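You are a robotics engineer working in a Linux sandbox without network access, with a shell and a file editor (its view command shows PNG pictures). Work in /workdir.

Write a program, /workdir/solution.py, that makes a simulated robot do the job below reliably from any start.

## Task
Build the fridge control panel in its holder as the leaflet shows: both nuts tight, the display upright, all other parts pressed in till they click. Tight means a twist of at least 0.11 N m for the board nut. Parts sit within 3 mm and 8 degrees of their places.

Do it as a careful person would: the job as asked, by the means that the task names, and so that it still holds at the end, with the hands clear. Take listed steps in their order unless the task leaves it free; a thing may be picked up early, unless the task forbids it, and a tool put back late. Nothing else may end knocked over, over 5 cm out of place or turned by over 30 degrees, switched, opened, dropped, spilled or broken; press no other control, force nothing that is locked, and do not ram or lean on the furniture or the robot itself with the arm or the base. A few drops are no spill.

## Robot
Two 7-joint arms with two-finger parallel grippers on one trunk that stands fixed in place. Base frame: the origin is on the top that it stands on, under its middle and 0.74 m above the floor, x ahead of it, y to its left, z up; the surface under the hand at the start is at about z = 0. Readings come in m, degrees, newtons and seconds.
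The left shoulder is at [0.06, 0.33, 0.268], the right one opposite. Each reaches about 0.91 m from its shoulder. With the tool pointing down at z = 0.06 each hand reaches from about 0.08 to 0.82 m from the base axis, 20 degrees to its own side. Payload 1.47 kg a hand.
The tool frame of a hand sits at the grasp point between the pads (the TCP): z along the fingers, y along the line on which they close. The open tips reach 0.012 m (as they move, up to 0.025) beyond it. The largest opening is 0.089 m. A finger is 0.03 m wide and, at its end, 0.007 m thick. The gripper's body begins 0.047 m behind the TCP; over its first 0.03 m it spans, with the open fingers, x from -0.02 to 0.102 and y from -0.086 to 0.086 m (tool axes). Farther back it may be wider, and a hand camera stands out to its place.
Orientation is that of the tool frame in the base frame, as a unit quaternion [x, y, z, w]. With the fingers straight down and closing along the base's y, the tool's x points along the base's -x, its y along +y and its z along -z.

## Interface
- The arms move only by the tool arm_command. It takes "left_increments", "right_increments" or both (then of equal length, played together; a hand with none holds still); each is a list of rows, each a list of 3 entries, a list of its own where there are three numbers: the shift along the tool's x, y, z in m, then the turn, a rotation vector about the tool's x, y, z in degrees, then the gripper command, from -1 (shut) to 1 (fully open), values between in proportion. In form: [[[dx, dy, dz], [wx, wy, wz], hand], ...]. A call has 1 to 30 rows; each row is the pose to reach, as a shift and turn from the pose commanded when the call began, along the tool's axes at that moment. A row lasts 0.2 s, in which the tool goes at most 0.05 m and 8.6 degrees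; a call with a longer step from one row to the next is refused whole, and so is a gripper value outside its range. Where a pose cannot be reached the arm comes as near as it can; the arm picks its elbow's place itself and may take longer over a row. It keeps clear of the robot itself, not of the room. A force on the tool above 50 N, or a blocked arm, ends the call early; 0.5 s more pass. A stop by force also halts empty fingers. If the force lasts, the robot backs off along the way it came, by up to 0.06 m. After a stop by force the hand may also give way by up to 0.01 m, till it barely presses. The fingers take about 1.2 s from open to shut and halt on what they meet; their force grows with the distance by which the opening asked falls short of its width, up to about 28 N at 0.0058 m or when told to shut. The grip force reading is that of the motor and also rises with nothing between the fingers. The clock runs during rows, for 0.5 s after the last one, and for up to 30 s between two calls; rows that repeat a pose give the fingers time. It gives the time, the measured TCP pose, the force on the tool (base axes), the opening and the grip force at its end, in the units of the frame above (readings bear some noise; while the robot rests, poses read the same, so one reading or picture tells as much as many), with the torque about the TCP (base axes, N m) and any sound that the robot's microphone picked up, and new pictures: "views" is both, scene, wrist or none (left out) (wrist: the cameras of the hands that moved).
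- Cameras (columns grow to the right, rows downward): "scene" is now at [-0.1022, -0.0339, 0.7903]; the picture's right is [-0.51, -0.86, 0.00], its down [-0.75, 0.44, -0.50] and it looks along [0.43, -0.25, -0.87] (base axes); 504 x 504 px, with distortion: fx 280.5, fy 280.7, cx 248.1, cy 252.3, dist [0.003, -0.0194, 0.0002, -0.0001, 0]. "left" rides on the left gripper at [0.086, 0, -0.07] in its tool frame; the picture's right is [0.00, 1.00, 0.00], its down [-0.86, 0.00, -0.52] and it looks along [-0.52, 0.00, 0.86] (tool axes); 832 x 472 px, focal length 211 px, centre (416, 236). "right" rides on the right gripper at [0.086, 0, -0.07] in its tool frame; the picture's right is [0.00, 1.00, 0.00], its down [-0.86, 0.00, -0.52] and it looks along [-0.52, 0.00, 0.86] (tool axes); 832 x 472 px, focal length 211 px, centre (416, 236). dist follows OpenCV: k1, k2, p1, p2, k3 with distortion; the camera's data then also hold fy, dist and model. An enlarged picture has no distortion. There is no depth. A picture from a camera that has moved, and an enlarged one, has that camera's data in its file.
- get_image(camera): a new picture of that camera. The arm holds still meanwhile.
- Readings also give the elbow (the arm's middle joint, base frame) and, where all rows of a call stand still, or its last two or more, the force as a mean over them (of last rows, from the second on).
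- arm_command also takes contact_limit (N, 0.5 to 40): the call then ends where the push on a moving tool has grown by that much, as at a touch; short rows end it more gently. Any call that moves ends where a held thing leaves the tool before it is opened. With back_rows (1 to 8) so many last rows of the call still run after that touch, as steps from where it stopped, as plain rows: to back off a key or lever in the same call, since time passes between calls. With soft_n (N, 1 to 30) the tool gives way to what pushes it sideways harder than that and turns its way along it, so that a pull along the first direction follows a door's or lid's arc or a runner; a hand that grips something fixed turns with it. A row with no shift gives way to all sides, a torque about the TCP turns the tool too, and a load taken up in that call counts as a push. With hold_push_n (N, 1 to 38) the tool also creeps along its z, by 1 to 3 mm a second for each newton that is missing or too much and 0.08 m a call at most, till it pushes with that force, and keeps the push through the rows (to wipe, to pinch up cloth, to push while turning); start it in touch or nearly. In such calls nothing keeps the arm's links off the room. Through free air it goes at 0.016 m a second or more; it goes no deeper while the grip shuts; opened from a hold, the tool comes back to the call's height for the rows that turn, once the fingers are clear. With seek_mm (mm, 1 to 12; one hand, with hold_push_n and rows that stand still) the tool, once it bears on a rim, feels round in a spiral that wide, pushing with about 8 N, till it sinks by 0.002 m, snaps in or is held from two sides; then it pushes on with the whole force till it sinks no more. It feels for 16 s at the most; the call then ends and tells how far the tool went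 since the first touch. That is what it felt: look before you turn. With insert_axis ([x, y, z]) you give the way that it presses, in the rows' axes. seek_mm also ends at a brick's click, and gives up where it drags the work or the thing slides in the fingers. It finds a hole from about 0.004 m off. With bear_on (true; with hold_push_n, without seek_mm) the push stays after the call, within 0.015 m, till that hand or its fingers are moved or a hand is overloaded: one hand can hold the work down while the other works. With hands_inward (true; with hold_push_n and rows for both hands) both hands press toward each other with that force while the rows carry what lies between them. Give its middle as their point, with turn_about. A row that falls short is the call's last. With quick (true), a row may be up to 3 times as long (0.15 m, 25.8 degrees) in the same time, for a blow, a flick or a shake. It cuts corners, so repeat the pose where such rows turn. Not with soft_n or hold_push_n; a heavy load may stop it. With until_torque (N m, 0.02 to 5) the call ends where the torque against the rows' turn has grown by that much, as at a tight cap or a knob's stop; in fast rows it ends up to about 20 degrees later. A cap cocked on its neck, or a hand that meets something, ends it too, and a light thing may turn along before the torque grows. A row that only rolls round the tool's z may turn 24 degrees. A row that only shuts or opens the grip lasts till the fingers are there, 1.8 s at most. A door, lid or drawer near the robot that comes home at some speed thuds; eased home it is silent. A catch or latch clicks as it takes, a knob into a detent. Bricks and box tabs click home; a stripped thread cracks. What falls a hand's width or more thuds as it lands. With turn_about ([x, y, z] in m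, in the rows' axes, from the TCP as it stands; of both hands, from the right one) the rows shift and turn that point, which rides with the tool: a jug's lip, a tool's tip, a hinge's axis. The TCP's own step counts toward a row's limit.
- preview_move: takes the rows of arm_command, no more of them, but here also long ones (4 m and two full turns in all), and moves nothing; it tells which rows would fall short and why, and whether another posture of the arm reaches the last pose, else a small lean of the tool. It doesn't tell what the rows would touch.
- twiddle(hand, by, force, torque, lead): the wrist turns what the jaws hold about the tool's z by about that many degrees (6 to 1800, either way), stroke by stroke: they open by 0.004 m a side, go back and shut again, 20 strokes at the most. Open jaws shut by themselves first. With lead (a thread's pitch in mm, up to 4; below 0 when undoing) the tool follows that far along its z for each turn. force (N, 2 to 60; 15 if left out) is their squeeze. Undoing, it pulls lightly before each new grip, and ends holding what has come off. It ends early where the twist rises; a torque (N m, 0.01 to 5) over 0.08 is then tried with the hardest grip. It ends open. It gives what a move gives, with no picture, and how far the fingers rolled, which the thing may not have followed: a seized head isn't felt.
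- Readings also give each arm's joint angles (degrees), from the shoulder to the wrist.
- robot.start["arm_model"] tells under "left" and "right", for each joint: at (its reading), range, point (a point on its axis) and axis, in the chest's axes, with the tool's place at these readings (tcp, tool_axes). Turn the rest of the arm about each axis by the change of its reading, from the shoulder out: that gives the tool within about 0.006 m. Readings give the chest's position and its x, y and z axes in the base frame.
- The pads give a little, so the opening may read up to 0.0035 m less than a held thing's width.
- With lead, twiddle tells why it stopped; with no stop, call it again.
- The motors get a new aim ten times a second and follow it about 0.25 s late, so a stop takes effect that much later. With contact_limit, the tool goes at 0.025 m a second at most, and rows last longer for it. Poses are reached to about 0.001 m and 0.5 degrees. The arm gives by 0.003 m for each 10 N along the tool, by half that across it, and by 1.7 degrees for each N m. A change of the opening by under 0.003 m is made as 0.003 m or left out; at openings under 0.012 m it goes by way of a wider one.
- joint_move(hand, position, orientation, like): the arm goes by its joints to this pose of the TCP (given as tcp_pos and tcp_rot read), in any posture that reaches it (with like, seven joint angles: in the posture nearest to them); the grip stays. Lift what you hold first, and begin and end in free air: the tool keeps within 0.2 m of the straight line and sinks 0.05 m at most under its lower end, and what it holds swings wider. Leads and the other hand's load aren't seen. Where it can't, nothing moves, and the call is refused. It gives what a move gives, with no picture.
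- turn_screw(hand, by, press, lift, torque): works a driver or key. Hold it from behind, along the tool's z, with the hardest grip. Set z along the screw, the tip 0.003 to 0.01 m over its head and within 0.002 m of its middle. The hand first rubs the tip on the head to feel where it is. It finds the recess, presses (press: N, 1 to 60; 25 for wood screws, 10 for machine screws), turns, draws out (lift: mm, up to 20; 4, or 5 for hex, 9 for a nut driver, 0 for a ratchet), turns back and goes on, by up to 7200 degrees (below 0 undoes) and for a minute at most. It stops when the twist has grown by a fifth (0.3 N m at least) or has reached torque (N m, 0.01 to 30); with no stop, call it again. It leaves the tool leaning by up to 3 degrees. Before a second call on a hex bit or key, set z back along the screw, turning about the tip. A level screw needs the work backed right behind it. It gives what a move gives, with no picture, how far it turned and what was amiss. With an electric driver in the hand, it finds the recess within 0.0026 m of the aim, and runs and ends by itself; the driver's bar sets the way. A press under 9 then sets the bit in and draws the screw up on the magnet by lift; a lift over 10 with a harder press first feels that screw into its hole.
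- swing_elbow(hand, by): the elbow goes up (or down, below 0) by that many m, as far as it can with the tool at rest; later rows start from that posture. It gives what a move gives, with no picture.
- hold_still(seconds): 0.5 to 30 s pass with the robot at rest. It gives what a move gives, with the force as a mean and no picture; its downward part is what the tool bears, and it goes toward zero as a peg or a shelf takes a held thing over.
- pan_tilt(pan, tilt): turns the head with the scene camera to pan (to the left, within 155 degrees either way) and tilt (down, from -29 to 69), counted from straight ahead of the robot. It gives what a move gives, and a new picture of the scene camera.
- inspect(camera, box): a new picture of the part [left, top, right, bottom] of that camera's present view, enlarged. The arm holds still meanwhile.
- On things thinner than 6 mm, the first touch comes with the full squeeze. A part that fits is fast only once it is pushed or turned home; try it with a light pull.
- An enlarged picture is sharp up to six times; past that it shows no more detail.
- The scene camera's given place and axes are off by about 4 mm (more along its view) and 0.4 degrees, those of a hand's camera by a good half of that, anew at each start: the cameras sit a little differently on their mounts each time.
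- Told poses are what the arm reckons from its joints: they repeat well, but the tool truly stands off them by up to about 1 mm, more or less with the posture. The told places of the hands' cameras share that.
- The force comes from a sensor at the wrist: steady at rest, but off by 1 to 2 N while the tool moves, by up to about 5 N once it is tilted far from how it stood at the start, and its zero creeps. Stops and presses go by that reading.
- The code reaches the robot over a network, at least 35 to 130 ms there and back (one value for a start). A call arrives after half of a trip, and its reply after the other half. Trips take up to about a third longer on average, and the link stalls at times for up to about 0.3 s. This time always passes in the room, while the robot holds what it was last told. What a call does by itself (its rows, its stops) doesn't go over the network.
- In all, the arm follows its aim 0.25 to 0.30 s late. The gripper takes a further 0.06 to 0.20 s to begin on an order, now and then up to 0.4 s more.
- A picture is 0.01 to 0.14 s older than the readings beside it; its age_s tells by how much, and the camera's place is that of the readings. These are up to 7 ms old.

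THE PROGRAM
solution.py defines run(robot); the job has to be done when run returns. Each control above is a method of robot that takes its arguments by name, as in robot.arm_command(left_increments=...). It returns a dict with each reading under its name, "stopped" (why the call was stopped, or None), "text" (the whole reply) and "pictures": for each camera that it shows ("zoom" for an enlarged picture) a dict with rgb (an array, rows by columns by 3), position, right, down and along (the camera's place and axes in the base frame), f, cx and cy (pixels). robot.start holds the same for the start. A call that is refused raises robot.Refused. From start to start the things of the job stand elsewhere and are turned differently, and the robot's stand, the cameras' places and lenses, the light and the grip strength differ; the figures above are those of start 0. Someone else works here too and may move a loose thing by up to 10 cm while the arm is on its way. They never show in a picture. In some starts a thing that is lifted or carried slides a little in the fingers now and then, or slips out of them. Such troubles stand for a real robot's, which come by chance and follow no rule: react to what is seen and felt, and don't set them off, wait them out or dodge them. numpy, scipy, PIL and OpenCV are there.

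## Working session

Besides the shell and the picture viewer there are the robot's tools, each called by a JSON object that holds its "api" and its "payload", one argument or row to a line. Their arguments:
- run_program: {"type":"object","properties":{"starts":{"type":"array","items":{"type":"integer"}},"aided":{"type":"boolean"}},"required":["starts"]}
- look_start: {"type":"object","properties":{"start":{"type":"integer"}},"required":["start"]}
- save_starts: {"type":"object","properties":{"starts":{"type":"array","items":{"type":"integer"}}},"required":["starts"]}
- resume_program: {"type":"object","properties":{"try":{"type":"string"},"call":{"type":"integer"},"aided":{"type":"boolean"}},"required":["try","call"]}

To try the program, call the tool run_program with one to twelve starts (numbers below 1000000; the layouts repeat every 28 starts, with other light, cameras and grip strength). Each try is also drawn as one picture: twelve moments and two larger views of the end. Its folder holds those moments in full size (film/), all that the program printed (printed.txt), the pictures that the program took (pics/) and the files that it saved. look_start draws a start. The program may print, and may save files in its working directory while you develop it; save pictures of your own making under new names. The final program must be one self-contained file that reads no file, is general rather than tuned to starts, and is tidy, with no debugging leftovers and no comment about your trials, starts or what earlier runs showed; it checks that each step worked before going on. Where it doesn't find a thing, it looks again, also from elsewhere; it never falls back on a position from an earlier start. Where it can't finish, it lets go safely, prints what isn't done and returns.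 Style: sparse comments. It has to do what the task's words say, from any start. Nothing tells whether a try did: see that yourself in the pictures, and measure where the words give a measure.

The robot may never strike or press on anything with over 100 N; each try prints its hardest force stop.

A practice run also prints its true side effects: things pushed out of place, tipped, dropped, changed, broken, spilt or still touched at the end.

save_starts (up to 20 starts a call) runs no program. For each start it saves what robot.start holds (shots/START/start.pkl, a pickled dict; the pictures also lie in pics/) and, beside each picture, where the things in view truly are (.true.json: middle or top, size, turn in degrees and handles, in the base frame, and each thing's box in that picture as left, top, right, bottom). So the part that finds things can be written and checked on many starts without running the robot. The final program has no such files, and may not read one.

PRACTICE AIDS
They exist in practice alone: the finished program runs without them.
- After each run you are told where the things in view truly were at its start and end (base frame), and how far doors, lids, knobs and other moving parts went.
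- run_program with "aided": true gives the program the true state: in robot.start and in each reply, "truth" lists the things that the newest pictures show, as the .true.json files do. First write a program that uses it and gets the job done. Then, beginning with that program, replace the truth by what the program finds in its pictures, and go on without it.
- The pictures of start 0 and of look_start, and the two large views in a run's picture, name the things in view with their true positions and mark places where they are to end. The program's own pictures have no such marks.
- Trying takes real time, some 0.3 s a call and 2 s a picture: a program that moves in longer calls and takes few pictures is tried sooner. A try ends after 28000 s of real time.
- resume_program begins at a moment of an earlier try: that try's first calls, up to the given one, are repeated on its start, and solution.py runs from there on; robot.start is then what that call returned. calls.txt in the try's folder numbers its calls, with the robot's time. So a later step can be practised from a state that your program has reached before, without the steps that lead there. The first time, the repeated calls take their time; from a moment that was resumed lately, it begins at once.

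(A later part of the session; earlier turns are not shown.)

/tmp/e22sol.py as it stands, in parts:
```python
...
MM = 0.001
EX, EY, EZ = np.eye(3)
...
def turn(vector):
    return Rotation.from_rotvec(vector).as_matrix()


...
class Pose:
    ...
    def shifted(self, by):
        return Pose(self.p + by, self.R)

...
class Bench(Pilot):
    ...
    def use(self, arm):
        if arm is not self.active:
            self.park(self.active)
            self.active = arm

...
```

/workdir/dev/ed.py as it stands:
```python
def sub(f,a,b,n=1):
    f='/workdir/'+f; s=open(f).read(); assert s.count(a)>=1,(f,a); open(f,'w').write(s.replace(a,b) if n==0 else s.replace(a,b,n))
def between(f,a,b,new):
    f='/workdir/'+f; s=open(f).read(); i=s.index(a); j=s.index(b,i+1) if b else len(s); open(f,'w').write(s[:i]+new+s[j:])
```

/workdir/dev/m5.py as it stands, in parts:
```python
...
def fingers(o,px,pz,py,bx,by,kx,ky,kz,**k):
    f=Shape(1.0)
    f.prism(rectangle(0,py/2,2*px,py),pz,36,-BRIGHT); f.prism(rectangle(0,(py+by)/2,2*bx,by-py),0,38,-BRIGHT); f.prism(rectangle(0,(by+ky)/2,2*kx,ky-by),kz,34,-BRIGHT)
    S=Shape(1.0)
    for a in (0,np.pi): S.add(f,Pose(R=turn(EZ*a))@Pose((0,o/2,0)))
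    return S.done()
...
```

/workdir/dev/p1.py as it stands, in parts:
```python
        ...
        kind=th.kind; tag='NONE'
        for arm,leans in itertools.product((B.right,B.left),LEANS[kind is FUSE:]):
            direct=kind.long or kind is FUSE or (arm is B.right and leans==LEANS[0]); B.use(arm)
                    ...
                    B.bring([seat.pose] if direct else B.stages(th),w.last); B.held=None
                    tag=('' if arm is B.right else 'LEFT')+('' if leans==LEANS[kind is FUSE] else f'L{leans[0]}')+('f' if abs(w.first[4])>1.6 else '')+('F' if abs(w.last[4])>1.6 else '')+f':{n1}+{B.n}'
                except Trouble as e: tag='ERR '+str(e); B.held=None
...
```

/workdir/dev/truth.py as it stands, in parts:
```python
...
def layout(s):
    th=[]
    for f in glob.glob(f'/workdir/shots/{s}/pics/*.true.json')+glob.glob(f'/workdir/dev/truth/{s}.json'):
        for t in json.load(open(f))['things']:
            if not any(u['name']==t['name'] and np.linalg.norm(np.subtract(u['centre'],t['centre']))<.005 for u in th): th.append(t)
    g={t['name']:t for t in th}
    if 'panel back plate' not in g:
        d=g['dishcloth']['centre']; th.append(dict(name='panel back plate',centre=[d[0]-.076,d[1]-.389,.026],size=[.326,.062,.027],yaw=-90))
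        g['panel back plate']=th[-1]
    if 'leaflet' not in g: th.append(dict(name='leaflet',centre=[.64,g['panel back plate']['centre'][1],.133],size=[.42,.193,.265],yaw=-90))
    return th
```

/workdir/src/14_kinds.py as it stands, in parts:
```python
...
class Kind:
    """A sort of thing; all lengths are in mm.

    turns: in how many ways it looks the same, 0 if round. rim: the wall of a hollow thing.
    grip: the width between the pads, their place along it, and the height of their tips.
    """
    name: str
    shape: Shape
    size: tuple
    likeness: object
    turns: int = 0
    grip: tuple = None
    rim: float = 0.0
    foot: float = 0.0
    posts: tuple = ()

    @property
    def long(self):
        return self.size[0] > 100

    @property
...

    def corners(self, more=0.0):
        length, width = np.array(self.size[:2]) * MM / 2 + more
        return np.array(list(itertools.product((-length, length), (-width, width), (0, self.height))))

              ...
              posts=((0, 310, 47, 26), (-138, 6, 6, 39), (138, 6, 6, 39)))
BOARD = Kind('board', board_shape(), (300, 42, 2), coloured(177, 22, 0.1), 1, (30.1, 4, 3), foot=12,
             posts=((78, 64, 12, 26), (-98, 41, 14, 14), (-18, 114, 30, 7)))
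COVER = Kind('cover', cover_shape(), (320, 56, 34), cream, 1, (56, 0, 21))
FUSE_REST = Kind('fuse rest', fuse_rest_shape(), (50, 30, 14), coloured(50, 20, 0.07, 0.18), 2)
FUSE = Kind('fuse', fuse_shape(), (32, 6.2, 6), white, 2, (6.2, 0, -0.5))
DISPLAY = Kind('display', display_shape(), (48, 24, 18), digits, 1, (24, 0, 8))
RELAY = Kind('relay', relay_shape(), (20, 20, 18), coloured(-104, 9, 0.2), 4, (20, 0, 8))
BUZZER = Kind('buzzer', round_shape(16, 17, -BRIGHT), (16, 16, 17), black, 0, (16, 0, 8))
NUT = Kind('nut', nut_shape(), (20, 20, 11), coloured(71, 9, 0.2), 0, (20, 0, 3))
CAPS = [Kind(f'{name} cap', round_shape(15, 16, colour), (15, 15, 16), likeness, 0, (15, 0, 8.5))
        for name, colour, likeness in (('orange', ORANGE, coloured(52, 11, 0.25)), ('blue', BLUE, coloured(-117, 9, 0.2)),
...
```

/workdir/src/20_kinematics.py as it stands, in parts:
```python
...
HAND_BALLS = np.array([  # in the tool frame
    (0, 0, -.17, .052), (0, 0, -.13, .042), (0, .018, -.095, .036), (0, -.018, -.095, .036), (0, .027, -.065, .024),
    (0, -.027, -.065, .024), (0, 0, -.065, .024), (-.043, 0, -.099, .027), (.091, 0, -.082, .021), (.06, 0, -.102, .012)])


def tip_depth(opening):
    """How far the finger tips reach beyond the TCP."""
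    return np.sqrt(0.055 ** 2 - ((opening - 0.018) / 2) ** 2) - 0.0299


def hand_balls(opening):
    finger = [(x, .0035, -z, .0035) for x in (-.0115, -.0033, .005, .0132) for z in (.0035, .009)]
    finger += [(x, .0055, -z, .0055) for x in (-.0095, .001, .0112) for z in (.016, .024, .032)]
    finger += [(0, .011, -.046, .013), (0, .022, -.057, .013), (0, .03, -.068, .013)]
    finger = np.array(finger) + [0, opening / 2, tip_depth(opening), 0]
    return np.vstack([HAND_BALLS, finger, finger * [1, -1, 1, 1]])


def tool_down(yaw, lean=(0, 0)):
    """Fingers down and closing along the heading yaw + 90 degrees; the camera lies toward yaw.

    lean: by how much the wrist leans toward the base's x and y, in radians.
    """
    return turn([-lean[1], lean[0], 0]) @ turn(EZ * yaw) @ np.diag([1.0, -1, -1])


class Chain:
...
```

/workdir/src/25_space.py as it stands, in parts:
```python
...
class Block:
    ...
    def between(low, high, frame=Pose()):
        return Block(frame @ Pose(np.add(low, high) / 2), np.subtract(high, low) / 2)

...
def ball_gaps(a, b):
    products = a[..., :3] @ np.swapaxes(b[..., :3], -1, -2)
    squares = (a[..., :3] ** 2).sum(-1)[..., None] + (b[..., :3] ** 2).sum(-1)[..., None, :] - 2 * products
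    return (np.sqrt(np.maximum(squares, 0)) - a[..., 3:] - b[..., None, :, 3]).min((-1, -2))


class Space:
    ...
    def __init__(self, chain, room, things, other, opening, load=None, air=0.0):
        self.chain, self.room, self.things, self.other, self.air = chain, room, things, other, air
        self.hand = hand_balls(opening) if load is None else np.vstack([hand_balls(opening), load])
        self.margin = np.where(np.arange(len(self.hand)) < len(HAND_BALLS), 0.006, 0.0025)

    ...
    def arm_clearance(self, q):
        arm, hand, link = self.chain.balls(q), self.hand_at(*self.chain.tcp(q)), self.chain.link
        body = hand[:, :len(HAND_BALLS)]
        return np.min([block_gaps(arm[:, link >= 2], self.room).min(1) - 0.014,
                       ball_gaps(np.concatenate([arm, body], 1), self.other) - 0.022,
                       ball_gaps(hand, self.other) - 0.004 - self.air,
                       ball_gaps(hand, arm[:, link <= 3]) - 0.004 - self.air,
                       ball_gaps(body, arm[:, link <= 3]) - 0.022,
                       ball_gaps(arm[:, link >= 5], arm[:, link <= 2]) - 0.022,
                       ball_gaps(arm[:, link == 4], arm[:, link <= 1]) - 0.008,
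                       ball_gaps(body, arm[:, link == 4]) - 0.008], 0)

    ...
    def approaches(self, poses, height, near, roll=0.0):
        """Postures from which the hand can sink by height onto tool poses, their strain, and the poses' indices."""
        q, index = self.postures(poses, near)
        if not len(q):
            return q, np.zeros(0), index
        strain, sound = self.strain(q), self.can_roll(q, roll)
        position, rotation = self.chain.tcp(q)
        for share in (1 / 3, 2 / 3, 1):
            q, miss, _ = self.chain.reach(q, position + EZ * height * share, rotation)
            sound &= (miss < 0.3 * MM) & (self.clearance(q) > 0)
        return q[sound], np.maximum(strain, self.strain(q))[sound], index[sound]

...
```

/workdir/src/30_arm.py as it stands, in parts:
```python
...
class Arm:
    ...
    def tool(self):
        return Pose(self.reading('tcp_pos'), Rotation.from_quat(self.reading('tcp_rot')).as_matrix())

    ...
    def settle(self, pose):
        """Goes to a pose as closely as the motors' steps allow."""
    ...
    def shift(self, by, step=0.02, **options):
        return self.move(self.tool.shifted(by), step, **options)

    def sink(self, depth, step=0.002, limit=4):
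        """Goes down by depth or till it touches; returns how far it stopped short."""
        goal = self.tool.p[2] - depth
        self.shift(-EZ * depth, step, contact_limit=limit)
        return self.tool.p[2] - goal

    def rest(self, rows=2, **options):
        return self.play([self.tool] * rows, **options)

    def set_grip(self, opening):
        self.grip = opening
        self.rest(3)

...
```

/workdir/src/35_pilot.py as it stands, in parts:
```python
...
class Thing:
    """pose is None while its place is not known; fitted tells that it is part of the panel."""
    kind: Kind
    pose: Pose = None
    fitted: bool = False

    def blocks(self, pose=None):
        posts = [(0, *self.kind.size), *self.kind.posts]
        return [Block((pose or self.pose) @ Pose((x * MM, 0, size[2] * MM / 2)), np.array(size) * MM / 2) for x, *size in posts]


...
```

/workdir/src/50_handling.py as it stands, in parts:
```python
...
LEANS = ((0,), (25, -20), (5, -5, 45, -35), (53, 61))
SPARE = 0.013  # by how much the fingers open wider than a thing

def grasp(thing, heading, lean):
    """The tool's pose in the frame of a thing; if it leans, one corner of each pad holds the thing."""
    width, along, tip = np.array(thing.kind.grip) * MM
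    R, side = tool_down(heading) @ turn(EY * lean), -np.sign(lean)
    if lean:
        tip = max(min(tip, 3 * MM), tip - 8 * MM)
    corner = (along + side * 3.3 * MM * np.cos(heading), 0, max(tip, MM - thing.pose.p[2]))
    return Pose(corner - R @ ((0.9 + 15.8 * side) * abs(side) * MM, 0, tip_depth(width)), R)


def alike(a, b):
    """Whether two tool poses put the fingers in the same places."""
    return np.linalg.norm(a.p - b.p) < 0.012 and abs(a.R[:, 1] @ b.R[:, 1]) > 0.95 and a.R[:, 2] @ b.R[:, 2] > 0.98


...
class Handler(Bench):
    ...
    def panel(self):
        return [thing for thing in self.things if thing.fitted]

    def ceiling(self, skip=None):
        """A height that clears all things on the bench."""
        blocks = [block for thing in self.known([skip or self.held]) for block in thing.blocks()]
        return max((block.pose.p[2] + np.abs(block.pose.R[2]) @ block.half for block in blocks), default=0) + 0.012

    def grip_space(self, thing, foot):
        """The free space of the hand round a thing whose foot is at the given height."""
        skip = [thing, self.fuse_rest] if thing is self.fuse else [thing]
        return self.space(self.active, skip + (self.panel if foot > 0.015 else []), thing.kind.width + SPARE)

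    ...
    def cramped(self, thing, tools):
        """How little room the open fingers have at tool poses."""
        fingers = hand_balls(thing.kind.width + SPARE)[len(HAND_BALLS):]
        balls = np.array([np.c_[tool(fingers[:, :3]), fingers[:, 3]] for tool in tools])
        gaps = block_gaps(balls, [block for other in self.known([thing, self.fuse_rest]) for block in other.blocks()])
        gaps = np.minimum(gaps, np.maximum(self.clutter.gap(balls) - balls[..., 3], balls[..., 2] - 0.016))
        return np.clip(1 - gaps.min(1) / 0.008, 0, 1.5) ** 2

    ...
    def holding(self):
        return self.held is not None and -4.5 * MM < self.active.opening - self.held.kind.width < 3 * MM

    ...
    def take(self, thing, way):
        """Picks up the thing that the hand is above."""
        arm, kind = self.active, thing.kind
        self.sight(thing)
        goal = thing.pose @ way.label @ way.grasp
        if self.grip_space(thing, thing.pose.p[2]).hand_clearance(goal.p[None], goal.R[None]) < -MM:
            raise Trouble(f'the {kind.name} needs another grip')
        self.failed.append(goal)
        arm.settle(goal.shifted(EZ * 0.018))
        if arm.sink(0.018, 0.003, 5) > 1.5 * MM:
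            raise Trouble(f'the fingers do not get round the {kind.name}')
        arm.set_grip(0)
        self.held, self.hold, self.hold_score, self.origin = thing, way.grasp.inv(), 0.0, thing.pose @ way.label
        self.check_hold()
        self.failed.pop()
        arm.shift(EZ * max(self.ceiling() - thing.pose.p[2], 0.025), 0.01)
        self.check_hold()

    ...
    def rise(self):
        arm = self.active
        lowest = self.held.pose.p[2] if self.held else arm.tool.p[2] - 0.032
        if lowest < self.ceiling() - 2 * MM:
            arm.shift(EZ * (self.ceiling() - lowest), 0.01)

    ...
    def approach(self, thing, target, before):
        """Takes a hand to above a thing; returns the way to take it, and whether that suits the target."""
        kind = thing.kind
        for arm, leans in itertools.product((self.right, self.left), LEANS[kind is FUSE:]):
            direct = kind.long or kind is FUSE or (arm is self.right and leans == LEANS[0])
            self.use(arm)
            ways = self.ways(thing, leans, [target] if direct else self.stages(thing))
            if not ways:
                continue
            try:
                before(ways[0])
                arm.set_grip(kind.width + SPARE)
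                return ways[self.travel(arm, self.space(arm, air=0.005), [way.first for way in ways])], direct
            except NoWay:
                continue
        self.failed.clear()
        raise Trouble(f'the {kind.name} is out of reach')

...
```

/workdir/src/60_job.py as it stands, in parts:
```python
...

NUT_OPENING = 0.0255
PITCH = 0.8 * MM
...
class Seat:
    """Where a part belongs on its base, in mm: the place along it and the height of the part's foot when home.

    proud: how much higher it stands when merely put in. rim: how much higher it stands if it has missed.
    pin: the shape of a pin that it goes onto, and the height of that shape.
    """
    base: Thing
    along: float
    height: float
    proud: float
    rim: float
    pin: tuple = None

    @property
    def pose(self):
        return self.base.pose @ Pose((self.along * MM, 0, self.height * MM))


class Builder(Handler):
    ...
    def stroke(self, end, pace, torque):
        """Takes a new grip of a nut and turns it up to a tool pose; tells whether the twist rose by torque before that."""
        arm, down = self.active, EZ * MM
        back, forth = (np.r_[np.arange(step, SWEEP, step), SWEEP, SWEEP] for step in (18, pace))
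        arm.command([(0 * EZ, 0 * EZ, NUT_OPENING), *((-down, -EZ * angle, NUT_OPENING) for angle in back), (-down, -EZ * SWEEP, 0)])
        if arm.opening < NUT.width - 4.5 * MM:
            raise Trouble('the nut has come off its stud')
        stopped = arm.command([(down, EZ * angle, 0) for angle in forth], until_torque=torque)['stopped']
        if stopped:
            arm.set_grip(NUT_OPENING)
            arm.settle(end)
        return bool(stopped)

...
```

{"api": "run_program", "payload": {
  "starts": [6]
}}

```text
start 6: the program ran to its end; ended at 23 s after 125 calls; force stops 0; side effects: none; picture: runs/023_start6/film.png
truly, at the start (base frame, m): circuit board middle [0.206, -0.202, 0.025], turned -93.0 degrees; board nut middle [0.343, 0.073, 0.006], turned -178.0 degrees; board nut middle [0.397, -0.254, 0.006], turned 67.0 degrees; fuse middle [0.399, -0.004, 0.015], turned -97.0 degrees; relay middle [0.301, 0.118, 0.009], turned -88.0 degrees; buzzer middle [0.413, -0.438, 0.009], turned -105.0 degrees; number display middle [0.217, 0.0, 0.009], turned -179.0 degrees; panel cover middle [0.48, -0.165, 0.017], turned -90.0 degrees; orange key cap middle [0.279, -0.449, 0.008], turned -87.0 degrees; blue key cap middle [0.127, -0.041, 0.008], turned -81.0 degrees; green key cap middle [0.382, -0.121, 0.008], turned 115.0 degrees; fuse rest middle [0.399, -0.004, 0.007], turned -97.0 degrees; panel back plate middle [0.315, -0.165, 0.026], turned -90.0 degrees; board rest middle [0.206, -0.202, 0.006], turned -93.0 degrees; leaflet middle [0.646, -0.198, 0.133], turned -85.0 degrees; dishcloth middle [0.391, 0.224, 0.016], its own corners [[0.37, 0.206, 0.001], [0.388, 0.119, 0.009], [0.335, 0.232, 0.035], [0.481, 0.317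, 0.001]], 32% lying open
truly, at the end (base frame, m): circuit board middle [0.206, -0.202, 0.025], turned -93.0 degrees; board nut middle [0.343, 0.073, 0.006], turned -178.0 degrees; board nut middle [0.397, -0.254, 0.006], turned 67.0 degrees; fuse middle [0.399, -0.004, 0.015], turned -97.0 degrees; relay middle [0.301, 0.118, 0.009], turned -88.0 degrees; buzzer middle [0.413, -0.438, 0.009], turned -105.0 degrees; number display middle [0.217, 0.0, 0.009], turned -179.0 degrees; panel cover middle [0.48, -0.165, 0.017], turned -90.0 degrees; orange key cap middle [0.279, -0.449, 0.008], turned -87.0 degrees; blue key cap middle [0.127, -0.041, 0.008], turned -81.0 degrees; green key cap middle [0.382, -0.121, 0.008], turned 115.0 degrees; panel back plate middle [0.315, -0.165, 0.026], turned -90.0 degrees; fuse rest middle [0.399, -0.004, 0.007], turned -97.0 degrees; board rest middle [0.206, -0.202, 0.006], turned -93.0 degrees; dishcloth middle [0.391, 0.224, 0.016], its own corners [[0.37, 0.206, 0.001], [0.388, 0.119, 0.009], [0.335, 0.232, 0.035], [0.481, 0.317, 0.001]], 32% lying open; leaflet middle [0.646, -0.198, 0.133], turned -85.0 degrees
right az -90 ['early?', 'early?', 'early?', 'early?', 'early?', '100']
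right az -75 ['none', '55', '68', '72', '100', '100']
right az -60 ['none', '60', '70', '70', '65', '100']
right az -45 ['50', '62', '75', '75', '68', '100']
right az -30 ['50', '68', '78', '78', '70', '70']
right az -15 ['52', '68', '78', '78', '70', '70']
right az 0 ['52', '68', '78', '78', '70', '100']
right az 15 ['52', '68', '78', '80', '70', '70']
right az 30 ['52', '68', '78', '78', '70', '100']
right az 45 ['50', '65', '75', '75', '68', '100']
right az 60 ['none', '62', '72', '72', '65', '100']
right az 75 ['none', '58', '68', '68', '60', '100']
right az 90 ['early', 'early', '65', '65', '62', '100']
right az 105 ['early', 'early', 'early', 'early', 'early', 'early']
right az 120 ['early', 'early', 'early', 'early', 'early', 'early']
left az 30 ['52', '68', '78', '78', '100']
left az 45 ['50', '65', '75', '82', '100']
left az 60 ['none', '62', '72', '78', '100']
left az 75 ['none', '58', '68', '68', '82']
left az 90 ['early', 'early', '100', '100', '100']
```

```bash
cd /workdir; cat src/12_shapes.py; grep -n "green cap\|HEARD thud\|STOP" runs/020_start6/trace.txt | head -12 | cut -c1-200
```

```text
# ---------------------------------------------------------------- the things of the job (mm; x along the panel, z = 0 at the foot)

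STUDS, KEYS = (-138, 138), (52, 78, 104)
MARK = 1  # tag of the edges that tell one end of a thing from the other


def arrow(tip, base, y):
    return np.array([[tip, y], [base, y - 3.9], [base, y + 3.9]])


def finger_shape(opening):
    """Both fingers in the tool frame."""
    finger = Shape(1.0).prism(rectangle(0, 1.025, 31.55, 2.05), 0.87, 39.2, -BRIGHT, bevel=0.2)
    finger.prism(rectangle(0, 4.43, 30.9, 4.76), 2.8, 40.9, -BRIGHT).prism(rectangle(0, 10.35, 14.5, 7.05), 11.7, 34, -BRIGHT)
    tips = Pose((0.87 * MM, 0, tip_depth(opening)), turn(EX * np.pi))
    shape = Shape(1.0)
    for side in (0, np.pi):
        shape.add(finger, tips @ Pose(R=turn(EZ * side)) @ Pose((0, opening / 2, 0)))
    return shape.done()


def hand_screen(opening):
    """What the hand hides from its own camera, in the tool frame."""
    gap, tip = opening / 2 / MM, tip_depth(opening) / MM
    links = Shape().solid(np.array([[8, -75], [52, -75], [gap + 20, tip - 32], [gap, tip - 32]]), -13, 13)
    half = Shape().solid(rectangle(0, gap + 3.5, 34, 8.4), tip - 42, tip + 0.3)
    half.solid(rectangle(0, gap + 10, 18, 10), tip - 42, tip - 10).add(links, Pose(R=np.c_[EY, EZ, EX]))
    return Shape().solid(rectangle(0, 0, 80, 110), -150, -50).add(half).add(half, Pose(R=turn(EZ * np.pi)))


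def plate_shape():
    shape = Shape(2.5).patch(arrow(-149.6, -134.9, -17.1), 23.3, RED, MARK).solid(rectangle(0, 0, 326, 62), 0, 18)
    for side, stud in zip((-1, 1), STUDS):
        shape.patch(rectangle(0, side * 11, 250, 5.6), 25.6).patch(circle(stud, 0, 17.9, 24), 25.9)
        shape.prism(circle(stud, 0, 5.1, 12), 26, 38, foot=False)
    return shape.done()


def holder_shape():
    return Shape(2.5).socket(rectangle(0, 0, 328.1, 63.8), rectangle(0, 0, 341.4, 76.9), 0, 19.2).add(plate_shape()).done()


def board_shape():
    shape = Shape().prism(rectangle(0, 0, 300, 42), 0, 2, GREEN).patch(arrow(-149, -134.4, -16.2), 2, RED, MARK)
    for x in (-67, -57, -35.5, -28.5, -4, 28):
        shape.patch(rectangle(x, 0, 2.7, 8.4), 2, RED)
    for x in STUDS:
        shape.patch(circle(x, 0, 6.9, 12), 2, -GREEN)
    shape.socket(rectangle(-62, 0, 21.3, 21.3), rectangle(-62, 0, 26.1, 26.1), 2, 7, MARK)
    shape.socket(circle(-32, 0, 17.2, 24), circle(-32, 0, 23.4, 24), 2, 7, MARK)
    shape.socket(rectangle(12, 0, 49.3, 25.3), rectangle(12, 0, 54.1, 30.1), 2, 7)
    for x in KEYS:
        shape.prism(rectangle(x, 0, 11.5, 11.5), 2, 7, -GREEN).solid(circle(x, 0, 5, 8), 7, 26)
    for x in (-112.7, -83.3):
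        shape.prism(rectangle(x, 0, 11, 13.6), 2, 13.3, -GREEN)
    return shape.done()


def fuse_shape():
    tube = Shape(1.0).prism(circle(0, 0, 6.2, 24), -16, 16)
    shape = Shape(1.0).add(tube, Pose((0, 0, 3 * MM), turn(EY * np.pi / 2)))
    for side in (-1, 1):
        shape.line((side * 9.7, -2, 5.7), (side * 9.7, 2, 5.7), -side * EX)
    return shape.done()


def fuse_rest_shape():
    shape = Shape(1.5).prism(rectangle(0, 0, 50, 30), 0, 2.7, RED)
    for x, y in itertools.product((-12, 12), (-7.4, 7.4)):
        shape.prism(rectangle(x, y, 8, 7), 2.7, 13.8, foot=False, creases=True)
    return shape.done()


def display_shape():
    shape = Shape(1.5).prism(rectangle(0, 0, 47.8, 23.8), 0, 18, -BRIGHT, creases=True, bevel=0.3)
    return shape.patch(rectangle(0, -9.6, 42.6, 2.5), 18, BRIGHT, MARK).done()


def cover_shape():
    shape = Shape(2.5).prism(rectangle(0, 0, 320, 56), 0, 33.8, creases=True)
    shape.patch(rectangle(12, 0, 48.5, 25.5), 33.8, -BRIGHT)
    for x in KEYS:
        shape.patch(circle(x, 0, 17.1, 24), 33.8, -BRIGHT, MARK)
    return shape.done()


def nut_shape():
    return Shape(1.0).prism(circle(0, 0, 20.1), 0, 11, YELLOW, bevel=0.45).patch(circle(0, 0, 4.9, 12), 11, -BRIGHT).done()


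def round_shape(diameter, height, colour):
    return Shape(1.0).prism(circle(0, 0, diameter), 0, height, colour, bevel=0.15).done()


def relay_shape():
    return Shape(1.0).prism(rectangle(0, 0, 20, 20), 0, 18, BLUE, creases=True, bevel=0.15).done()


LEAFLET_LEAN = Pose(R=turn(EX * np.radians(62)))


def leaflet_shape():
    """The ruled sheet, which leans back from its foot."""
    sheet = Shape(8.0).patch(rectangle(0, 148.5, 420, 297), 0)
    for x in (-202, -121.5, -40.5, 40.5, 121.5, 202):
        sheet.line((x, 8, 0), (x, 272, 0), EX)
    for y in (8, 140, 272):
        sheet.line((-202, y, 0), (202, y, 0), EY)
    return Shape(8.0).add(sheet, LEAFLET_LEAN).done()
1:  28 t37 survey holder[ 315.2 -165.     0. ] board[ 205.1 -202.5   11. ] cover[ 479.1 -165.4    0. ] fuse rest[398.8  -4.2   0. ] fuse[398.   -4.3  11.8] display[216.2  -0.6   0. ] relay[301.1 117.2
141: 478 t831   best green cap s0.90 m0.00 n68 d[0.5 0.8 0. ] tilt0.0  TRUE err[0.7 0.3 0. ] yaw0.0 tilt0 z[0.0, 0.016]
143: 483 t839 take == green cap right o14.8 lean0 q[ 10.  -5.  22. 144.   3.  40.  76.]
144: 484 t840 STOP joint_move stopped (right hand): the held thing left the tool; the commanded pose is now the measured one
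145: 484 t840 HEARD thud
147: 490 t848 search green cap [ 545.8 -290.5    0. ] TRUE err[-3.2 -1.5  1. ] yaw0.0 tilt91 z[-0.003, 0.018]
148: 496 t862   best green cap s0.28 m0.00 n68 d[-4.   0.1  0. ] tilt0.0  TRUE err[-7.2 -1.4  1. ] yaw0.0 tilt91 z[-0.003, 0.018]
149: 496 t862 RAISE take Trouble the green cap is not where it was
150: 507 t877 search green cap [ 544.2 -289.3    0. ] TRUE err[-4.8 -0.3  1. ] yaw0.0 tilt91 z[-0.003, 0.018]
151: 515 t887   best green cap s0.18 m0.00 n68 d[-3.7 -1.   0. ] tilt0.0  TRUE err[-8.5 -1.3  1. ] yaw0.0 tilt91 z[-0.003, 0.018]
152: 515 t887 RAISE take Trouble the green cap is not where it was
153: 520 t899 search green cap [ 545.8 -290.3    0. ] TRUE err[-3.2 -1.3  1. ] yaw0.0 tilt91 z[-0.003, 0.018]
```

```bash
cd /workdir && cat src/10_fit.py
```

```text
# ---------------------------------------------------------------- edge models and their fit to pictures

BRIGHT = np.array([1, 1, 1]) / 3
RED = np.array([1, -0.5, -0.5])
GREEN = np.array([-0.5, 1, -0.5])
BLUE = np.array([-0.7, -0.3, 1])
YELLOW = np.array([0.5, 0.5, -1])
ORANGE = np.array([1, 0, -1])
ANY = np.zeros(3)


def rectangle(x, y, length, width):
    return np.array([x, y]) + np.array([[-1, -1], [1, -1], [1, 1], [-1, 1]]) * [length / 2, width / 2]


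def circle(x, y, diameter, corners=36):
    angle = np.arange(corners) * 2 * np.pi / corners
    return np.array([x, y]) + np.c_[np.cos(angle), np.sin(angle)] * diameter / 2


def side_normals(polygon):
    return np.cross(unit(np.c_[np.roll(polygon, -1, 0) - polygon, np.zeros(len(polygon))]), EZ)


class Shape:
    """Edges and hiding solids of a thing, given in mm.

    Each edge point has a tangent, a direction that points into the thing, the colour that grows
    in that direction, and the normals of the two faces that meet there.
    """

    def __init__(self, spacing=2.0):
        self.spacing = spacing
        self.rows = []
        self.solids = []

    def line(self, a, b, inward, colour=ANY, faces=(EZ, EZ), outline=False, tag=0):
        a, b = np.asarray(a, float), np.asarray(b, float)
        count = max(1, int(round(np.linalg.norm(b - a) / self.spacing)))
        for share in (np.arange(count) + 0.5) / count:
            self.rows.append(np.r_[(a + share * (b - a)) * MM, unit(b - a), inward, colour, *faces, outline, tag])
        return self

    def patch(self, polygon, z, colour=ANY, tag=0):
        """A flat mark; its corners run counter-clockwise."""
        for a, b in zip(polygon, np.roll(polygon, -1, 0)):
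            self.line(np.r_[a, z], np.r_[b, z], np.cross(EZ, unit(np.r_[b - a, 0])), colour, tag=tag)
        return self

    def solid(self, polygon, low, high, bevel=0.0):
        out = side_normals(polygon)
        offsets = np.r_[(out[:, :2] * polygon).sum(1), high, -low] - bevel
        self.solids.append((np.vstack([out, EZ, -EZ]), offsets * MM))
        return self

    def prism(self, polygon, low, high, colour=ANY, foot=True, creases=False, bevel=0.0, tag=0):
        """A convex upright solid: its outline in its colour, and its inner edges if asked."""
        out = side_normals(polygon)
        for a, b, side, before in zip(polygon, np.roll(polygon, -1, 0), out, np.roll(out, 1, 0)):
            corner = (side + before) * (1 - side @ before)
            edges = [(np.r_[a, high], np.r_[b, high], EZ, side + EZ), (np.r_[a, low], np.r_[a, high], before, corner),
                     (np.r_[a, low], np.r_[b, low], -EZ, side - EZ)]
            for start, end, face, outward in edges[:2 + foot]:
                self.line(start - bevel * outward, end - bevel * outward, -side - face, colour, (side, face),
                          not (creases and face is EZ), tag)
        return self.solid(polygon, low, high, bevel)

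    def socket(self, inner, outer, low, high, tag=0):
        """A pale rim."""
        self.patch(outer, high, ANY, tag).patch(inner, high, -BRIGHT, tag)
        step = max(1, len(inner) // 8)
        for k in range(0, len(inner), step):
            self.solid(np.array([inner[k - step], outer[k - step], outer[k], inner[k]]), low, high)
        return self

    def add(self, other, pose=Pose()):
        for row in other.rows:
            vectors = row[:18].reshape(6, 3) @ pose.R.T
            self.rows.append(np.r_[vectors[0] + pose.p, *vectors[1:3], row[9:12], *vectors[4:], row[18:]])
        self.solids += [(normals @ pose.R.T, offsets + normals @ pose.R.T @ pose.p) for normals, offsets in other.solids]
        return self

    def done(self):
        rows = np.array(self.rows)
        self.points, self.tangents, self.inward, self.colour, self.face_a, self.face_b = np.split(rows[:, :18], 6, 1)
        self.outline, self.tag = rows[:, 18] > 0, rows[:, 19].astype(int)
        return self

    def hides(self, eye, points, slack=0.6 * MM):
        hidden = np.zeros(len(points), bool)
        rays = points - eye
        end = 1 - slack / np.linalg.norm(rays, axis=1)
        for normals, offsets in self.solids:
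            rate = rays @ normals.T
            rate[np.abs(rate) < 1e-12] = 1e-12
            at = (offsets - 0.15 * MM - normals @ eye) / rate
            enter = np.where(rate < 0, at, 0).max(1)
            leave = np.where(rate > 0, at, 1).min(1)
            hidden |= enter < np.minimum(leave, end)
        return hidden

    def seen_from(self, eye):
        """Indices of the edge points in sight, and their colours."""
        rays = eye - self.points
        a, b = (rays * self.face_a).sum(1) > 0, (rays * self.face_b).sum(1) > 0
        index = np.flatnonzero((a != b) | (a & b & ~self.outline))
        index = index[~self.hides(eye, self.points[index])]
        crease = (a & b & (self.face_a != self.face_b).any(1))[index]
        return index, np.where(crease[:, None], 0, self.colour[index])


class Balls:
    """Balls that hide what lies behind them."""

    def __init__(self, balls):
        self.balls = balls

    def hides(self, eye, points):
        length = np.linalg.norm(points - eye, axis=1)
        rays, hidden = (points - eye) / length[:, None], np.zeros(len(points), bool)
        for centre, radius in zip(self.balls[:, :3] - eye, self.balls[:, 3]):
            along = rays @ centre
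            hidden |= (centre @ centre - along ** 2 < radius ** 2) & (along > 0) & (along < length)
        return hidden


def camera_pose(picture):
    axes = np.c_[picture['right'], picture['down'], picture['along']]
    return Pose(picture['position'], Rotation.from_matrix(axes).as_matrix())


class View:
    """A picture with the corrected pose of its camera, and the shapes that hide parts of it."""

    def __init__(self, picture, mount=np.zeros(6), tint=np.ones(3), tool=None, screens=()):
        self.told = camera_pose(picture)
        self.camera = self.mounted(mount)
        self.f = picture['f']
        self.centre = np.array([picture['cx'], picture['cy']]) - 0.5
        self.tool, self.screens = tool, list(screens)
        self.rgb = picture['rgb']
        self.size = np.array(self.rgb.shape[1::-1])
        self.image = cv2.GaussianBlur((self.rgb / tint).astype(np.float32), (0, 0), 0.8)

    def mounted(self, mount):
        return self.told @ Pose().nudged(mount[:6])

    def behind(self, screens):
        view = copy.copy(self)
        view.screens = self.screens + list(screens)
        return view

    def project(self, points, camera=None):
        camera = camera or self.camera
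        local = (np.asarray(points) - camera.p) @ camera.R
        return self.centre + self.f * local[..., :2] / np.maximum(local[..., 2:], 1e-4)

    def shows(self, points, border=3):
        points = np.asarray(points)
        pixels = self.project(points)
        seen = ((pixels > border) & (pixels < self.size - border)).all(-1)
        for shape, pose in self.screens:
            back = pose.inv()
            seen[seen] = ~shape.hides(back(self.camera.p), back(points[seen]))
        return seen

    def sample(self, pixels):
        flat = np.asarray(pixels, np.float32).reshape(len(pixels), -1, 2)
        values = cv2.remap(self.image, flat, None, cv2.INTER_LINEAR, borderMode=cv2.BORDER_REPLICATE)
        return values.reshape(*np.shape(pixels)[:-1], 3)


def grey_tint(pixels):
    """The colour cast, from pixels of which most are grey."""
    shares = (pixels + 1) / (pixels + 1).mean(1, keepdims=True)
    tint = np.median(shares, 0)
    for width in (0.1, 0.05, 0.03):
        weight = np.exp(-((shares - tint) ** 2).sum(1) / width ** 2) + 1e-12
        tint = weight @ shares / weight.sum()
    return tint


class Sighting:
    """The edge points of one shape in one view, and the picture's contrast across each of them."""

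    def __init__(self, view, shape, place, x, reach):
        self.view, self.place = view, place
        pose, camera = place(x, view)
        index, colour = shape.seen_from(pose.inv()(camera.p))
        keep = view.shows(pose(shape.points[index]))
        self.index, colour = index[keep], colour[keep]
        self.points, self.tag = shape.points[self.index], shape.tag[self.index]
        self.origin = self.pixels(x)
        along = unit(view.project(pose(self.points + 0.2 * MM * shape.tangents[self.index]), camera) - self.origin + 1e-9)
        inward = view.project(pose(self.points + 0.2 * MM * shape.inward[self.index]), camera) - self.origin
        self.normal = along[:, ::-1] * [1, -1]
        self.normal *= np.where((self.normal * inward).sum(1) < 0, -1, 1)[:, None]
        self.pixel = np.maximum((pose(self.points) - camera.p) @ camera.R[:, 2], 0.02) / view.f
        self.steps = int(np.clip(reach / self.pixel.min(), 2, 90)) + 3 if len(self.index) else 3
        self.contrast = np.zeros((len(self.index), 2 * self.steps - 1))
        if len(self.index):
            self.contrast = self.profile(along, colour, shape.spacing * MM)

    def profile(self, along, colour, spacing):
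        across = np.arange(-self.steps, self.steps + 1)[:, None, None] * self.normal[:, None, None]
        width = np.clip(0.4 * spacing / self.pixel, 0.7, 4)[:, None] * np.linspace(-1, 1, 5)
        spots = self.origin[:, None, None] + across + (width[..., None] * along[:, None])[:, None]
        values = self.view.sample(spots).mean(2)
        level = cv2.blur(values.mean(2), (9, 1))[:, 1:-1] + 25
        slope = (values[:, 2:] - values[:, :-2]) / level[..., None]
        signed = (slope * colour[:, None]).sum(2)
        return np.where(colour.any(1)[:, None], np.maximum(signed, 0), np.sqrt((slope ** 2).mean(2)))

    def pixels(self, x):
        pose, camera = self.place(x, self.view)
        return self.view.project(pose(self.points), camera)

    def offsets(self, x):
        return ((self.pixels(x) - self.origin) * self.normal).sum(1)

    def slopes(self, x):
        here = self.offsets(x)
        return np.array([self.offsets(x + step) - here for step in np.eye(len(x)) * 1e-5]).T / 1e-5

    def support(self, offsets, blur):
        votes = self.contrast / (self.contrast + 0.06)
        votes = cv2.GaussianBlur(votes.astype(np.float32), (0, 1), blur, sigmaY=1e-3)
        column = np.clip(np.rint(offsets).astype(int) + self.steps - 1, 0, votes.shape[1] - 1)
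        return votes[np.arange(len(votes)), column].sum(-1)

    def peaks(self, reach):
        """Offset of the nearest clear edge from each point, and a weight for it."""
        at = np.arange(self.contrast.shape[1]) - self.steps + 1
        c = self.contrast
        top = np.pad((c[:, 1:-1] >= c[:, :-2]) & (c[:, 1:-1] > c[:, 2:]), ((0, 0), (1, 1)))
        width = np.maximum(reach / self.pixel, 1.5)[:, None]
        best = np.clip((top * c * np.exp(-(at / width) ** 2)).argmax(1), 1, len(at) - 2)
        rows = np.arange(len(c))
        left, middle, right = c[rows, best - 1], c[rows, best], c[rows, best + 1]
        shift = np.clip(0.5 * (left - right) / np.minimum(left - 2 * middle + right, -1e-6), -0.5, 0.5)
        return at[best] + shift, top[rows, best] * middle ** 2 / (middle ** 2 + 0.04 ** 2)


@dataclass
class Fit:
    x: np.ndarray
    score: float
    count: int
    sightings: list
    hits: list

    def share(self, tag):
        hits = np.concatenate([hit[s.tag == tag] for s, hit in zip(self.sightings, self.hits)] + [[]])
        return hits.mean() if len(hits) else 0.0


def fit_edges(items, x, spread, search=None, reach=(1.2 * MM, 0.7 * MM, 0.5 * MM)):
    """Fits parameters x so that shapes lie on the edges of pictures.

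    items: (view, shape, place), where place(x, view) gives the poses of shape and camera.
    spread: how far each parameter may be off. search: (span, step) of each, for a first grid search.
    """
    prior = np.array(x, float)
    x = prior.copy()

    def sight(far):
        return [s for s in (Sighting(*item, x, far) for item in items) if len(s.index)]

    if search is not None:
        axes = [np.linspace(-span, span, 2 * int(round(span / step)) + 1) for span, step in search]
        grid = np.array(list(itertools.product(*axes)))
        votes = np.zeros(len(grid))
        for probe, item in ((Sighting(*item, x, 0), item) for item in items):
            if len(probe.index):
                slopes = probe.slopes(x)
                far = (np.abs(slopes) @ [span for span, _ in search] * probe.pixel).max()
                blur = max(0.35 * np.median(np.abs(slopes) @ [step * (span > 0) for span, step in search]), 0.6)
                sighting = Sighting(*item, x, far)
                for part in np.array_split(np.arange(len(grid)), len(grid) // 1500 + 1):
                    votes[part] += sighting.support(grid[part] @ slopes.T, blur)
        x = x + grid[np.argmax(votes * (1 - 0.02 * ((grid / spread) ** 2).mean(1)))]
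    sightings, hits = [], []
    for far in reach:
        sightings = sight(far)
        if not sightings:
            return Fit(x, 0.0, 0, [], [])
        found, strength = (np.concatenate(v) for v in zip(*(s.peaks(far) for s in sightings)))
        pixel = np.concatenate([s.pixel for s in sightings])
        noise = np.maximum(0.3 * far / pixel, 0.6)
        slopes = np.vstack([s.slopes(x) for s in sightings])
        step = np.zeros(len(x))
        for _ in range(6):
            miss = found - slopes @ step
            weight = 0.3 * strength / (noise ** 2 + miss ** 2) * noise ** 2 / (noise ** 2 + 0.25 * miss ** 2)
            normal = slopes.T @ (weight[:, None] * slopes) + np.diag(1 / np.square(spread))
            step = np.linalg.solve(normal, slopes.T @ (weight * found) + (prior - x) / np.square(spread))
        x = x + step
        hit = strength * (np.abs(found - slopes @ step) < np.maximum(0.45 * MM / pixel, 1.2))
        hits = np.split(hit, np.cumsum([len(s.index) for s in sightings])[:-1])
    return Fit(x, float(hit.mean()), len(hit), sightings, hits)


FLAT = (0, 1, 5)
LEVEL = (0, 1, 2, 5)
FREE = (0, 1, 2, 3, 4, 5)


def fit_pose(views, shape, pose, free=FLAT, spread=(0.01, 0.01, 0.2), search=None, frame=None, **more):
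    """Fits a pose, which moves along and about the free axes of a frame (the base, if none)."""
    frame = frame or Pose()
    local = frame.inv() @ pose

    def posed(x):
        step = np.zeros(6)
        step[list(free)] = x
        return frame @ local.nudged(step)

    items = [(view, shape, lambda x, view: (posed(x), view.camera)) for view in views]
    fit = fit_edges(items, np.zeros(len(free)), np.array(spread), search, **more)
    return posed(fit.x), fit
```

```bash
cd /workdir && cat > /tmp/e2.py <<'EOF'
import sys; sys.path.insert(0,'/workdir/dev')
from ed import *
# knuckles count as body; guard balls
between('src/20_kinematics.py','def hand_balls','def tool_down','''def hand_balls(opening):
    """The hand's body, which makes up the first BODY balls, and its fingers."""
    knuckle = [(0, .011, -.046, .013), (0, .022, -.057, .013), (0, .03, -.068, .013)]
    finger = [(x, .0035, -z, .0035) for x in (-.0115, -.0033, .005, .0132) for z in (.0035, .009)]
    finger += [(x, .0055, -z, .0055) for x in (-.0095, .001, .0112) for z in (.016, .024, .032)]
    parts = [np.array(part) + [0, opening / 2, tip_depth(opening), 0] for part in (knuckle, finger)]
    return np.vstack([HAND_BALLS] + [part * [1, side, 1, 1] for part in parts for side in (1, -1)])


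def retreat(position, rotation):
    """The way back from tool poses for each unit of height: straight up, but along the fingers by the foot of an arm."""
    near = np.linalg.norm(position[..., None, :2] - FEET[:, :2], axis=-1).min(-1, keepdims=True) < 0.13
    return EZ - near * rotation[..., 2] * [1, 1, 0]


''')
sub('src/20_kinematics.py','''(.091, 0, -.082, .021), (.06, 0, -.102, .012)])
''','''(.091, 0, -.082, .021), (.06, 0, -.102, .012)])
BODY = len(HAND_BALLS) + 6
FEET = np.array([(.07, .33, .062, .068), (.07, -.33, .062, .068)])  # the room that the robot keeps round the arms' feet
''')
sub('src/25_space.py','np.arange(len(self.hand)) < len(HAND_BALLS)','np.arange(len(self.hand)) < BODY')
sub('src/25_space.py','body = hand[:, :len(HAND_BALLS)]','body = hand[:, :BODY]')
sub('src/25_space.py','''                       ball_gaps(body, arm[:, link <= 3]) - 0.022,
''','''                       ball_gaps(body, arm[:, link <= 3]) - 0.022,
                       ball_gaps(hand, FEET) - 0.004,
                       ball_gaps(body, FEET) - 0.02,
''')
sub('src/25_space.py','position + EZ * height * share','position + retreat(position, rotation) * height * share')
between('src/30_arm.py','    def sink(','    def rest(','''    def sink(self, depth, step=0.002, limit=4, back=EZ):
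        """Goes down by depth or till it touches; returns how far it stopped short."""
        goal = self.tool.p[2] - depth
        self.shift(-back * depth, step, contact_limit=limit)
        return self.tool.p[2] - goal

''')
# grips
sub('src/14_kinds.py','''    grip: the width between the pads, their place along it, and the height of their tips.''','''    grips: for each, the width between the pads, their place along it, and the height of their tips.''')
sub('src/14_kinds.py','    grip: tuple = None\n','    grips: list = ()\n')
between('src/14_kinds.py','''    @property
    def width''','    def corners','')
import re
f='/workdir/src/14_kinds.py'; s=open(f).read()
for a,b in [('(30.1, 4, 3), foot=12,\n             posts=','[(30.1, 4, 3), (26.1, -62, 3), (11.5, 78, 3)],\n             foot=12, posts='),('(56, 0, 21))','[(56, 0, 21), (56, -70, 21), (56, 70, 21)])'),('(6.2, 0, -0.5))','[(6.2, 0, -0.5)])'),('(24, 0, 8))','[(24, 0, 8)])'),('(20, 0, 8))','[(20, 0, 8)])'),('(16, 0, 8))','[(16, 0, 8)])'),('(20, 0, 3))','[(20, 0, 3)])'),('(15, 0, 8.5))','[(15, 0, 8.5)])')]:
    assert a in s,a; s=s.replace(a,b)
open(f,'w').write(s)
sub('src/35_pilot.py','''    """pose is None while its place is not known; fitted tells that it is part of the panel."""
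    kind: Kind
    pose: Pose = None
    fitted: bool = False
''','''    """pose is None while its place is not known; fitted tells that it is part of the panel; grip is the one in use."""
    kind: Kind
    pose: Pose = None
    fitted: bool = False
    grip: tuple = None

    @property
    def width(self):
        return self.grip[0] * MM
''')
between('src/50_handling.py','def grasp(','def alike','''def grasp(thing, heading, lean):
    """The tool's pose in the frame of a thing; if it leans, the edge of each pad slopes across the thing."""
    width, along, tip = np.array(thing.grip) * MM
    R, side = tool_down(heading) @ turn(EY * lean), -np.sign(lean)
    low = max(min(tip, 2.5 * MM), tip - 8 * MM, MM - thing.pose.p[2]) if lean else max(tip, MM - thing.pose.p[2])
    low = max(low, tip - 0.02 * np.tan(abs(lean)), tip * (thing.kind is BOARD))
    behind = max((tip - low) / np.tan(abs(lean)), 3.3 * MM) if lean else 0
    corner = (along + side * behind * np.cos(heading), 0, low)
    return Pose(corner - R @ ((0.9 + 15.8 * side) * abs(side) * MM, 0, tip_depth(width)), R)


''')
f='/workdir/src/50_handling.py'; s=open(f).read()
s=s.replace('thing.kind.width','thing.width').replace('self.held.kind.width','self.held.width').replace('[len(HAND_BALLS):]','[BODY:]')
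open(f,'w').write(s)
sub('src/50_handling.py','''        arm.settle(goal.shifted(EZ * 0.018))
        if arm.sink(0.018, 0.003, 5) > 1.5 * MM:''','''        back = retreat(goal.p, goal.R)
        arm.settle(goal.shifted(back * 0.018))
        if arm.sink(0.018, 0.003, 5, back) > 1.5 * MM:''')
sub('src/50_handling.py','''        arm.shift(EZ * max(self.ceiling() - thing.pose.p[2], 0.025), 0.01)''','''        arm.shift(back * max(self.ceiling() - thing.pose.p[2], 0.025), 0.01)''')
sub('src/50_handling.py','''            arm.shift(EZ * (self.ceiling() - lowest), 0.01)''','''            arm.shift(retreat(arm.tool.p, arm.tool.R) * (self.ceiling() - lowest), 0.01)''')
sub('src/50_handling.py','''        for arm, leans in itertools.product((self.right, self.left), LEANS[kind is FUSE:]):
''','''        for arm, leans, thing.grip in itertools.product((self.right, self.left), LEANS[kind is FUSE:], kind.grips):
''')
sub('src/50_handling.py','arm.set_grip(kind.width + SPARE)','arm.set_grip(thing.width + SPARE)')
f='/workdir/src/60_job.py'; s=open(f).read()
s=s.replace('NUT.width','NUT_WIDTH').replace('NUT_OPENING = 0.0255','NUT_WIDTH, NUT_OPENING = 0.02, 0.0255')
open(f,'w').write(s)
f='/workdir/dev/p1.py'; s=open(f).read()
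s=s.replace('for arm,leans in itertools.product((B.right,B.left),LEANS[kind is FUSE:]):','for arm,leans,th.grip in itertools.product((B.right,B.left),LEANS[kind is FUSE:],kind.grips):').replace('kind.width','th.width').replace("+f':{n1}+{B.n}'","+('' if th.grip==kind.grips[0] else f'G{th.grip[1]}')+f':{n1}+{B.n}'")
open(f,'w').write(s)
EOF
python /tmp/e2.py && grep -n "\.width" src/*.py | grep -v "thing.width\|held.width"; cat dev/pall.sh; time dev/pall.sh 2>&1 | cut -c1-200
```

```text
cd /workdir; (python dev/p1.py 0 2 4 6 8 10 12 14 16 18 20 22 24 26 > /tmp/pa.txt 2>&1 &  python dev/p1.py 1 3 5 7 9 11 13 15 17 19 21 23 25 27 > /tmp/pb.txt 2>&1; wait); cat /tmp/pa.txt /tmp/pb.txt | sed -E 's/ [a-z]+:[0-9]+\+[0-9]+//g' | grep -v " no " | grep " "
bash: line 439: dev/pall.sh: Permission denied
real	0m0.010s
user	0m0.002s
sys	0m0.005s
```

```bash
cd /workdir && cat > /tmp/e3.py <<'EOF'
import sys; sys.path.insert(0,'/workdir/dev')
from ed import *
between('src/50_handling.py','    low = max(min(tip','    corner = (along','''    slope = np.tan(abs(lean))
    low = max(min(tip, 3 * MM), tip - min(8 * MM, 0.02 * slope), MM - thing.pose.p[2])
    behind = max((tip - low) / slope, 3.3 * MM) if lean else 0
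''')
EOF
python /tmp/e3.py; time bash dev/pall.sh 2>&1 | cut -c1-200
```

```text
0 26 boarG-62:4+1 dispL25fF:4+1 blueL5:2+1
2 15 boarfF:8+5 greefF:7+2
4 20 boarfF:13+4 buzzL25:2+1 blueL25:2+1
6 14 boarG-62:4+1
8 18 boarfF:6+2 oranL25fF:7+2 blueL5fF:3+1 greefF:3+1
10 16 boarfF:11+3 nutfF:1+2 nutfF:2+1 fusefF:2+1 dispfF:4+3
12 25 boarfF:12+7 nutL25:2+1 blueL25:2+1
14 36 nutL25fF:7+1 oranL25:3+1 blueNONE
16 20 nutL25fF:7+1 fusefF:1+1
18 22 boarfF:12+3 relaL25:1+1
20 16 oranfF:6+2
22 25 buzzL25:1+1 dispL25:4+2 greefF:7+1
24 25 boarG-62:3+2 relaL25:2+1 oranL25:2+1 greeL25:1+1
26 17 boarfG78:6+6
1 17 buzzL5:1+1 oranfF:8+2
3 22 nutL5:7+1 nutL5:1+1 dispL25fF:3+1
5 21 dispL25fF:3+1 oranL25:2+1 greefF:7+1
7 13 boarfFG78:6+2 nutfF:3+2 blueF:5+6
9 16 nutfF:6+2 fusefF:1+1 dispL25fF:9+1
11 27 nutL25:1+1 relaL25fF:3+1 blueL25:1+2
13 25 boarfF:7+3 nutfF:6+3 nutfF:2+2 fusefF:2+1 greeL25:2+1
15 19 boarfF:7+3 nutfF:3+3 nutL25:5+1
17 33 relaL5:1+1 dispL5:2+1 oranL25fF:5+1 greeL25fF:4+1
19 22 buzzL25fF:6+1 relafF:3+3 dispfF:2+2 blueNONE
21 17 boarfF:9+3 nutfF:1+2 dispfF:5+2
23 18 blueL25:2+1 greeL25fF:4+1
25 14 boarfFG-62:7+2
27 20 oranL25fF:4+1 blueL25fF:1+1 greeL25fF:1+1
real	4m57.880s
user	6m14.778s
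sys	1m15.769s
```

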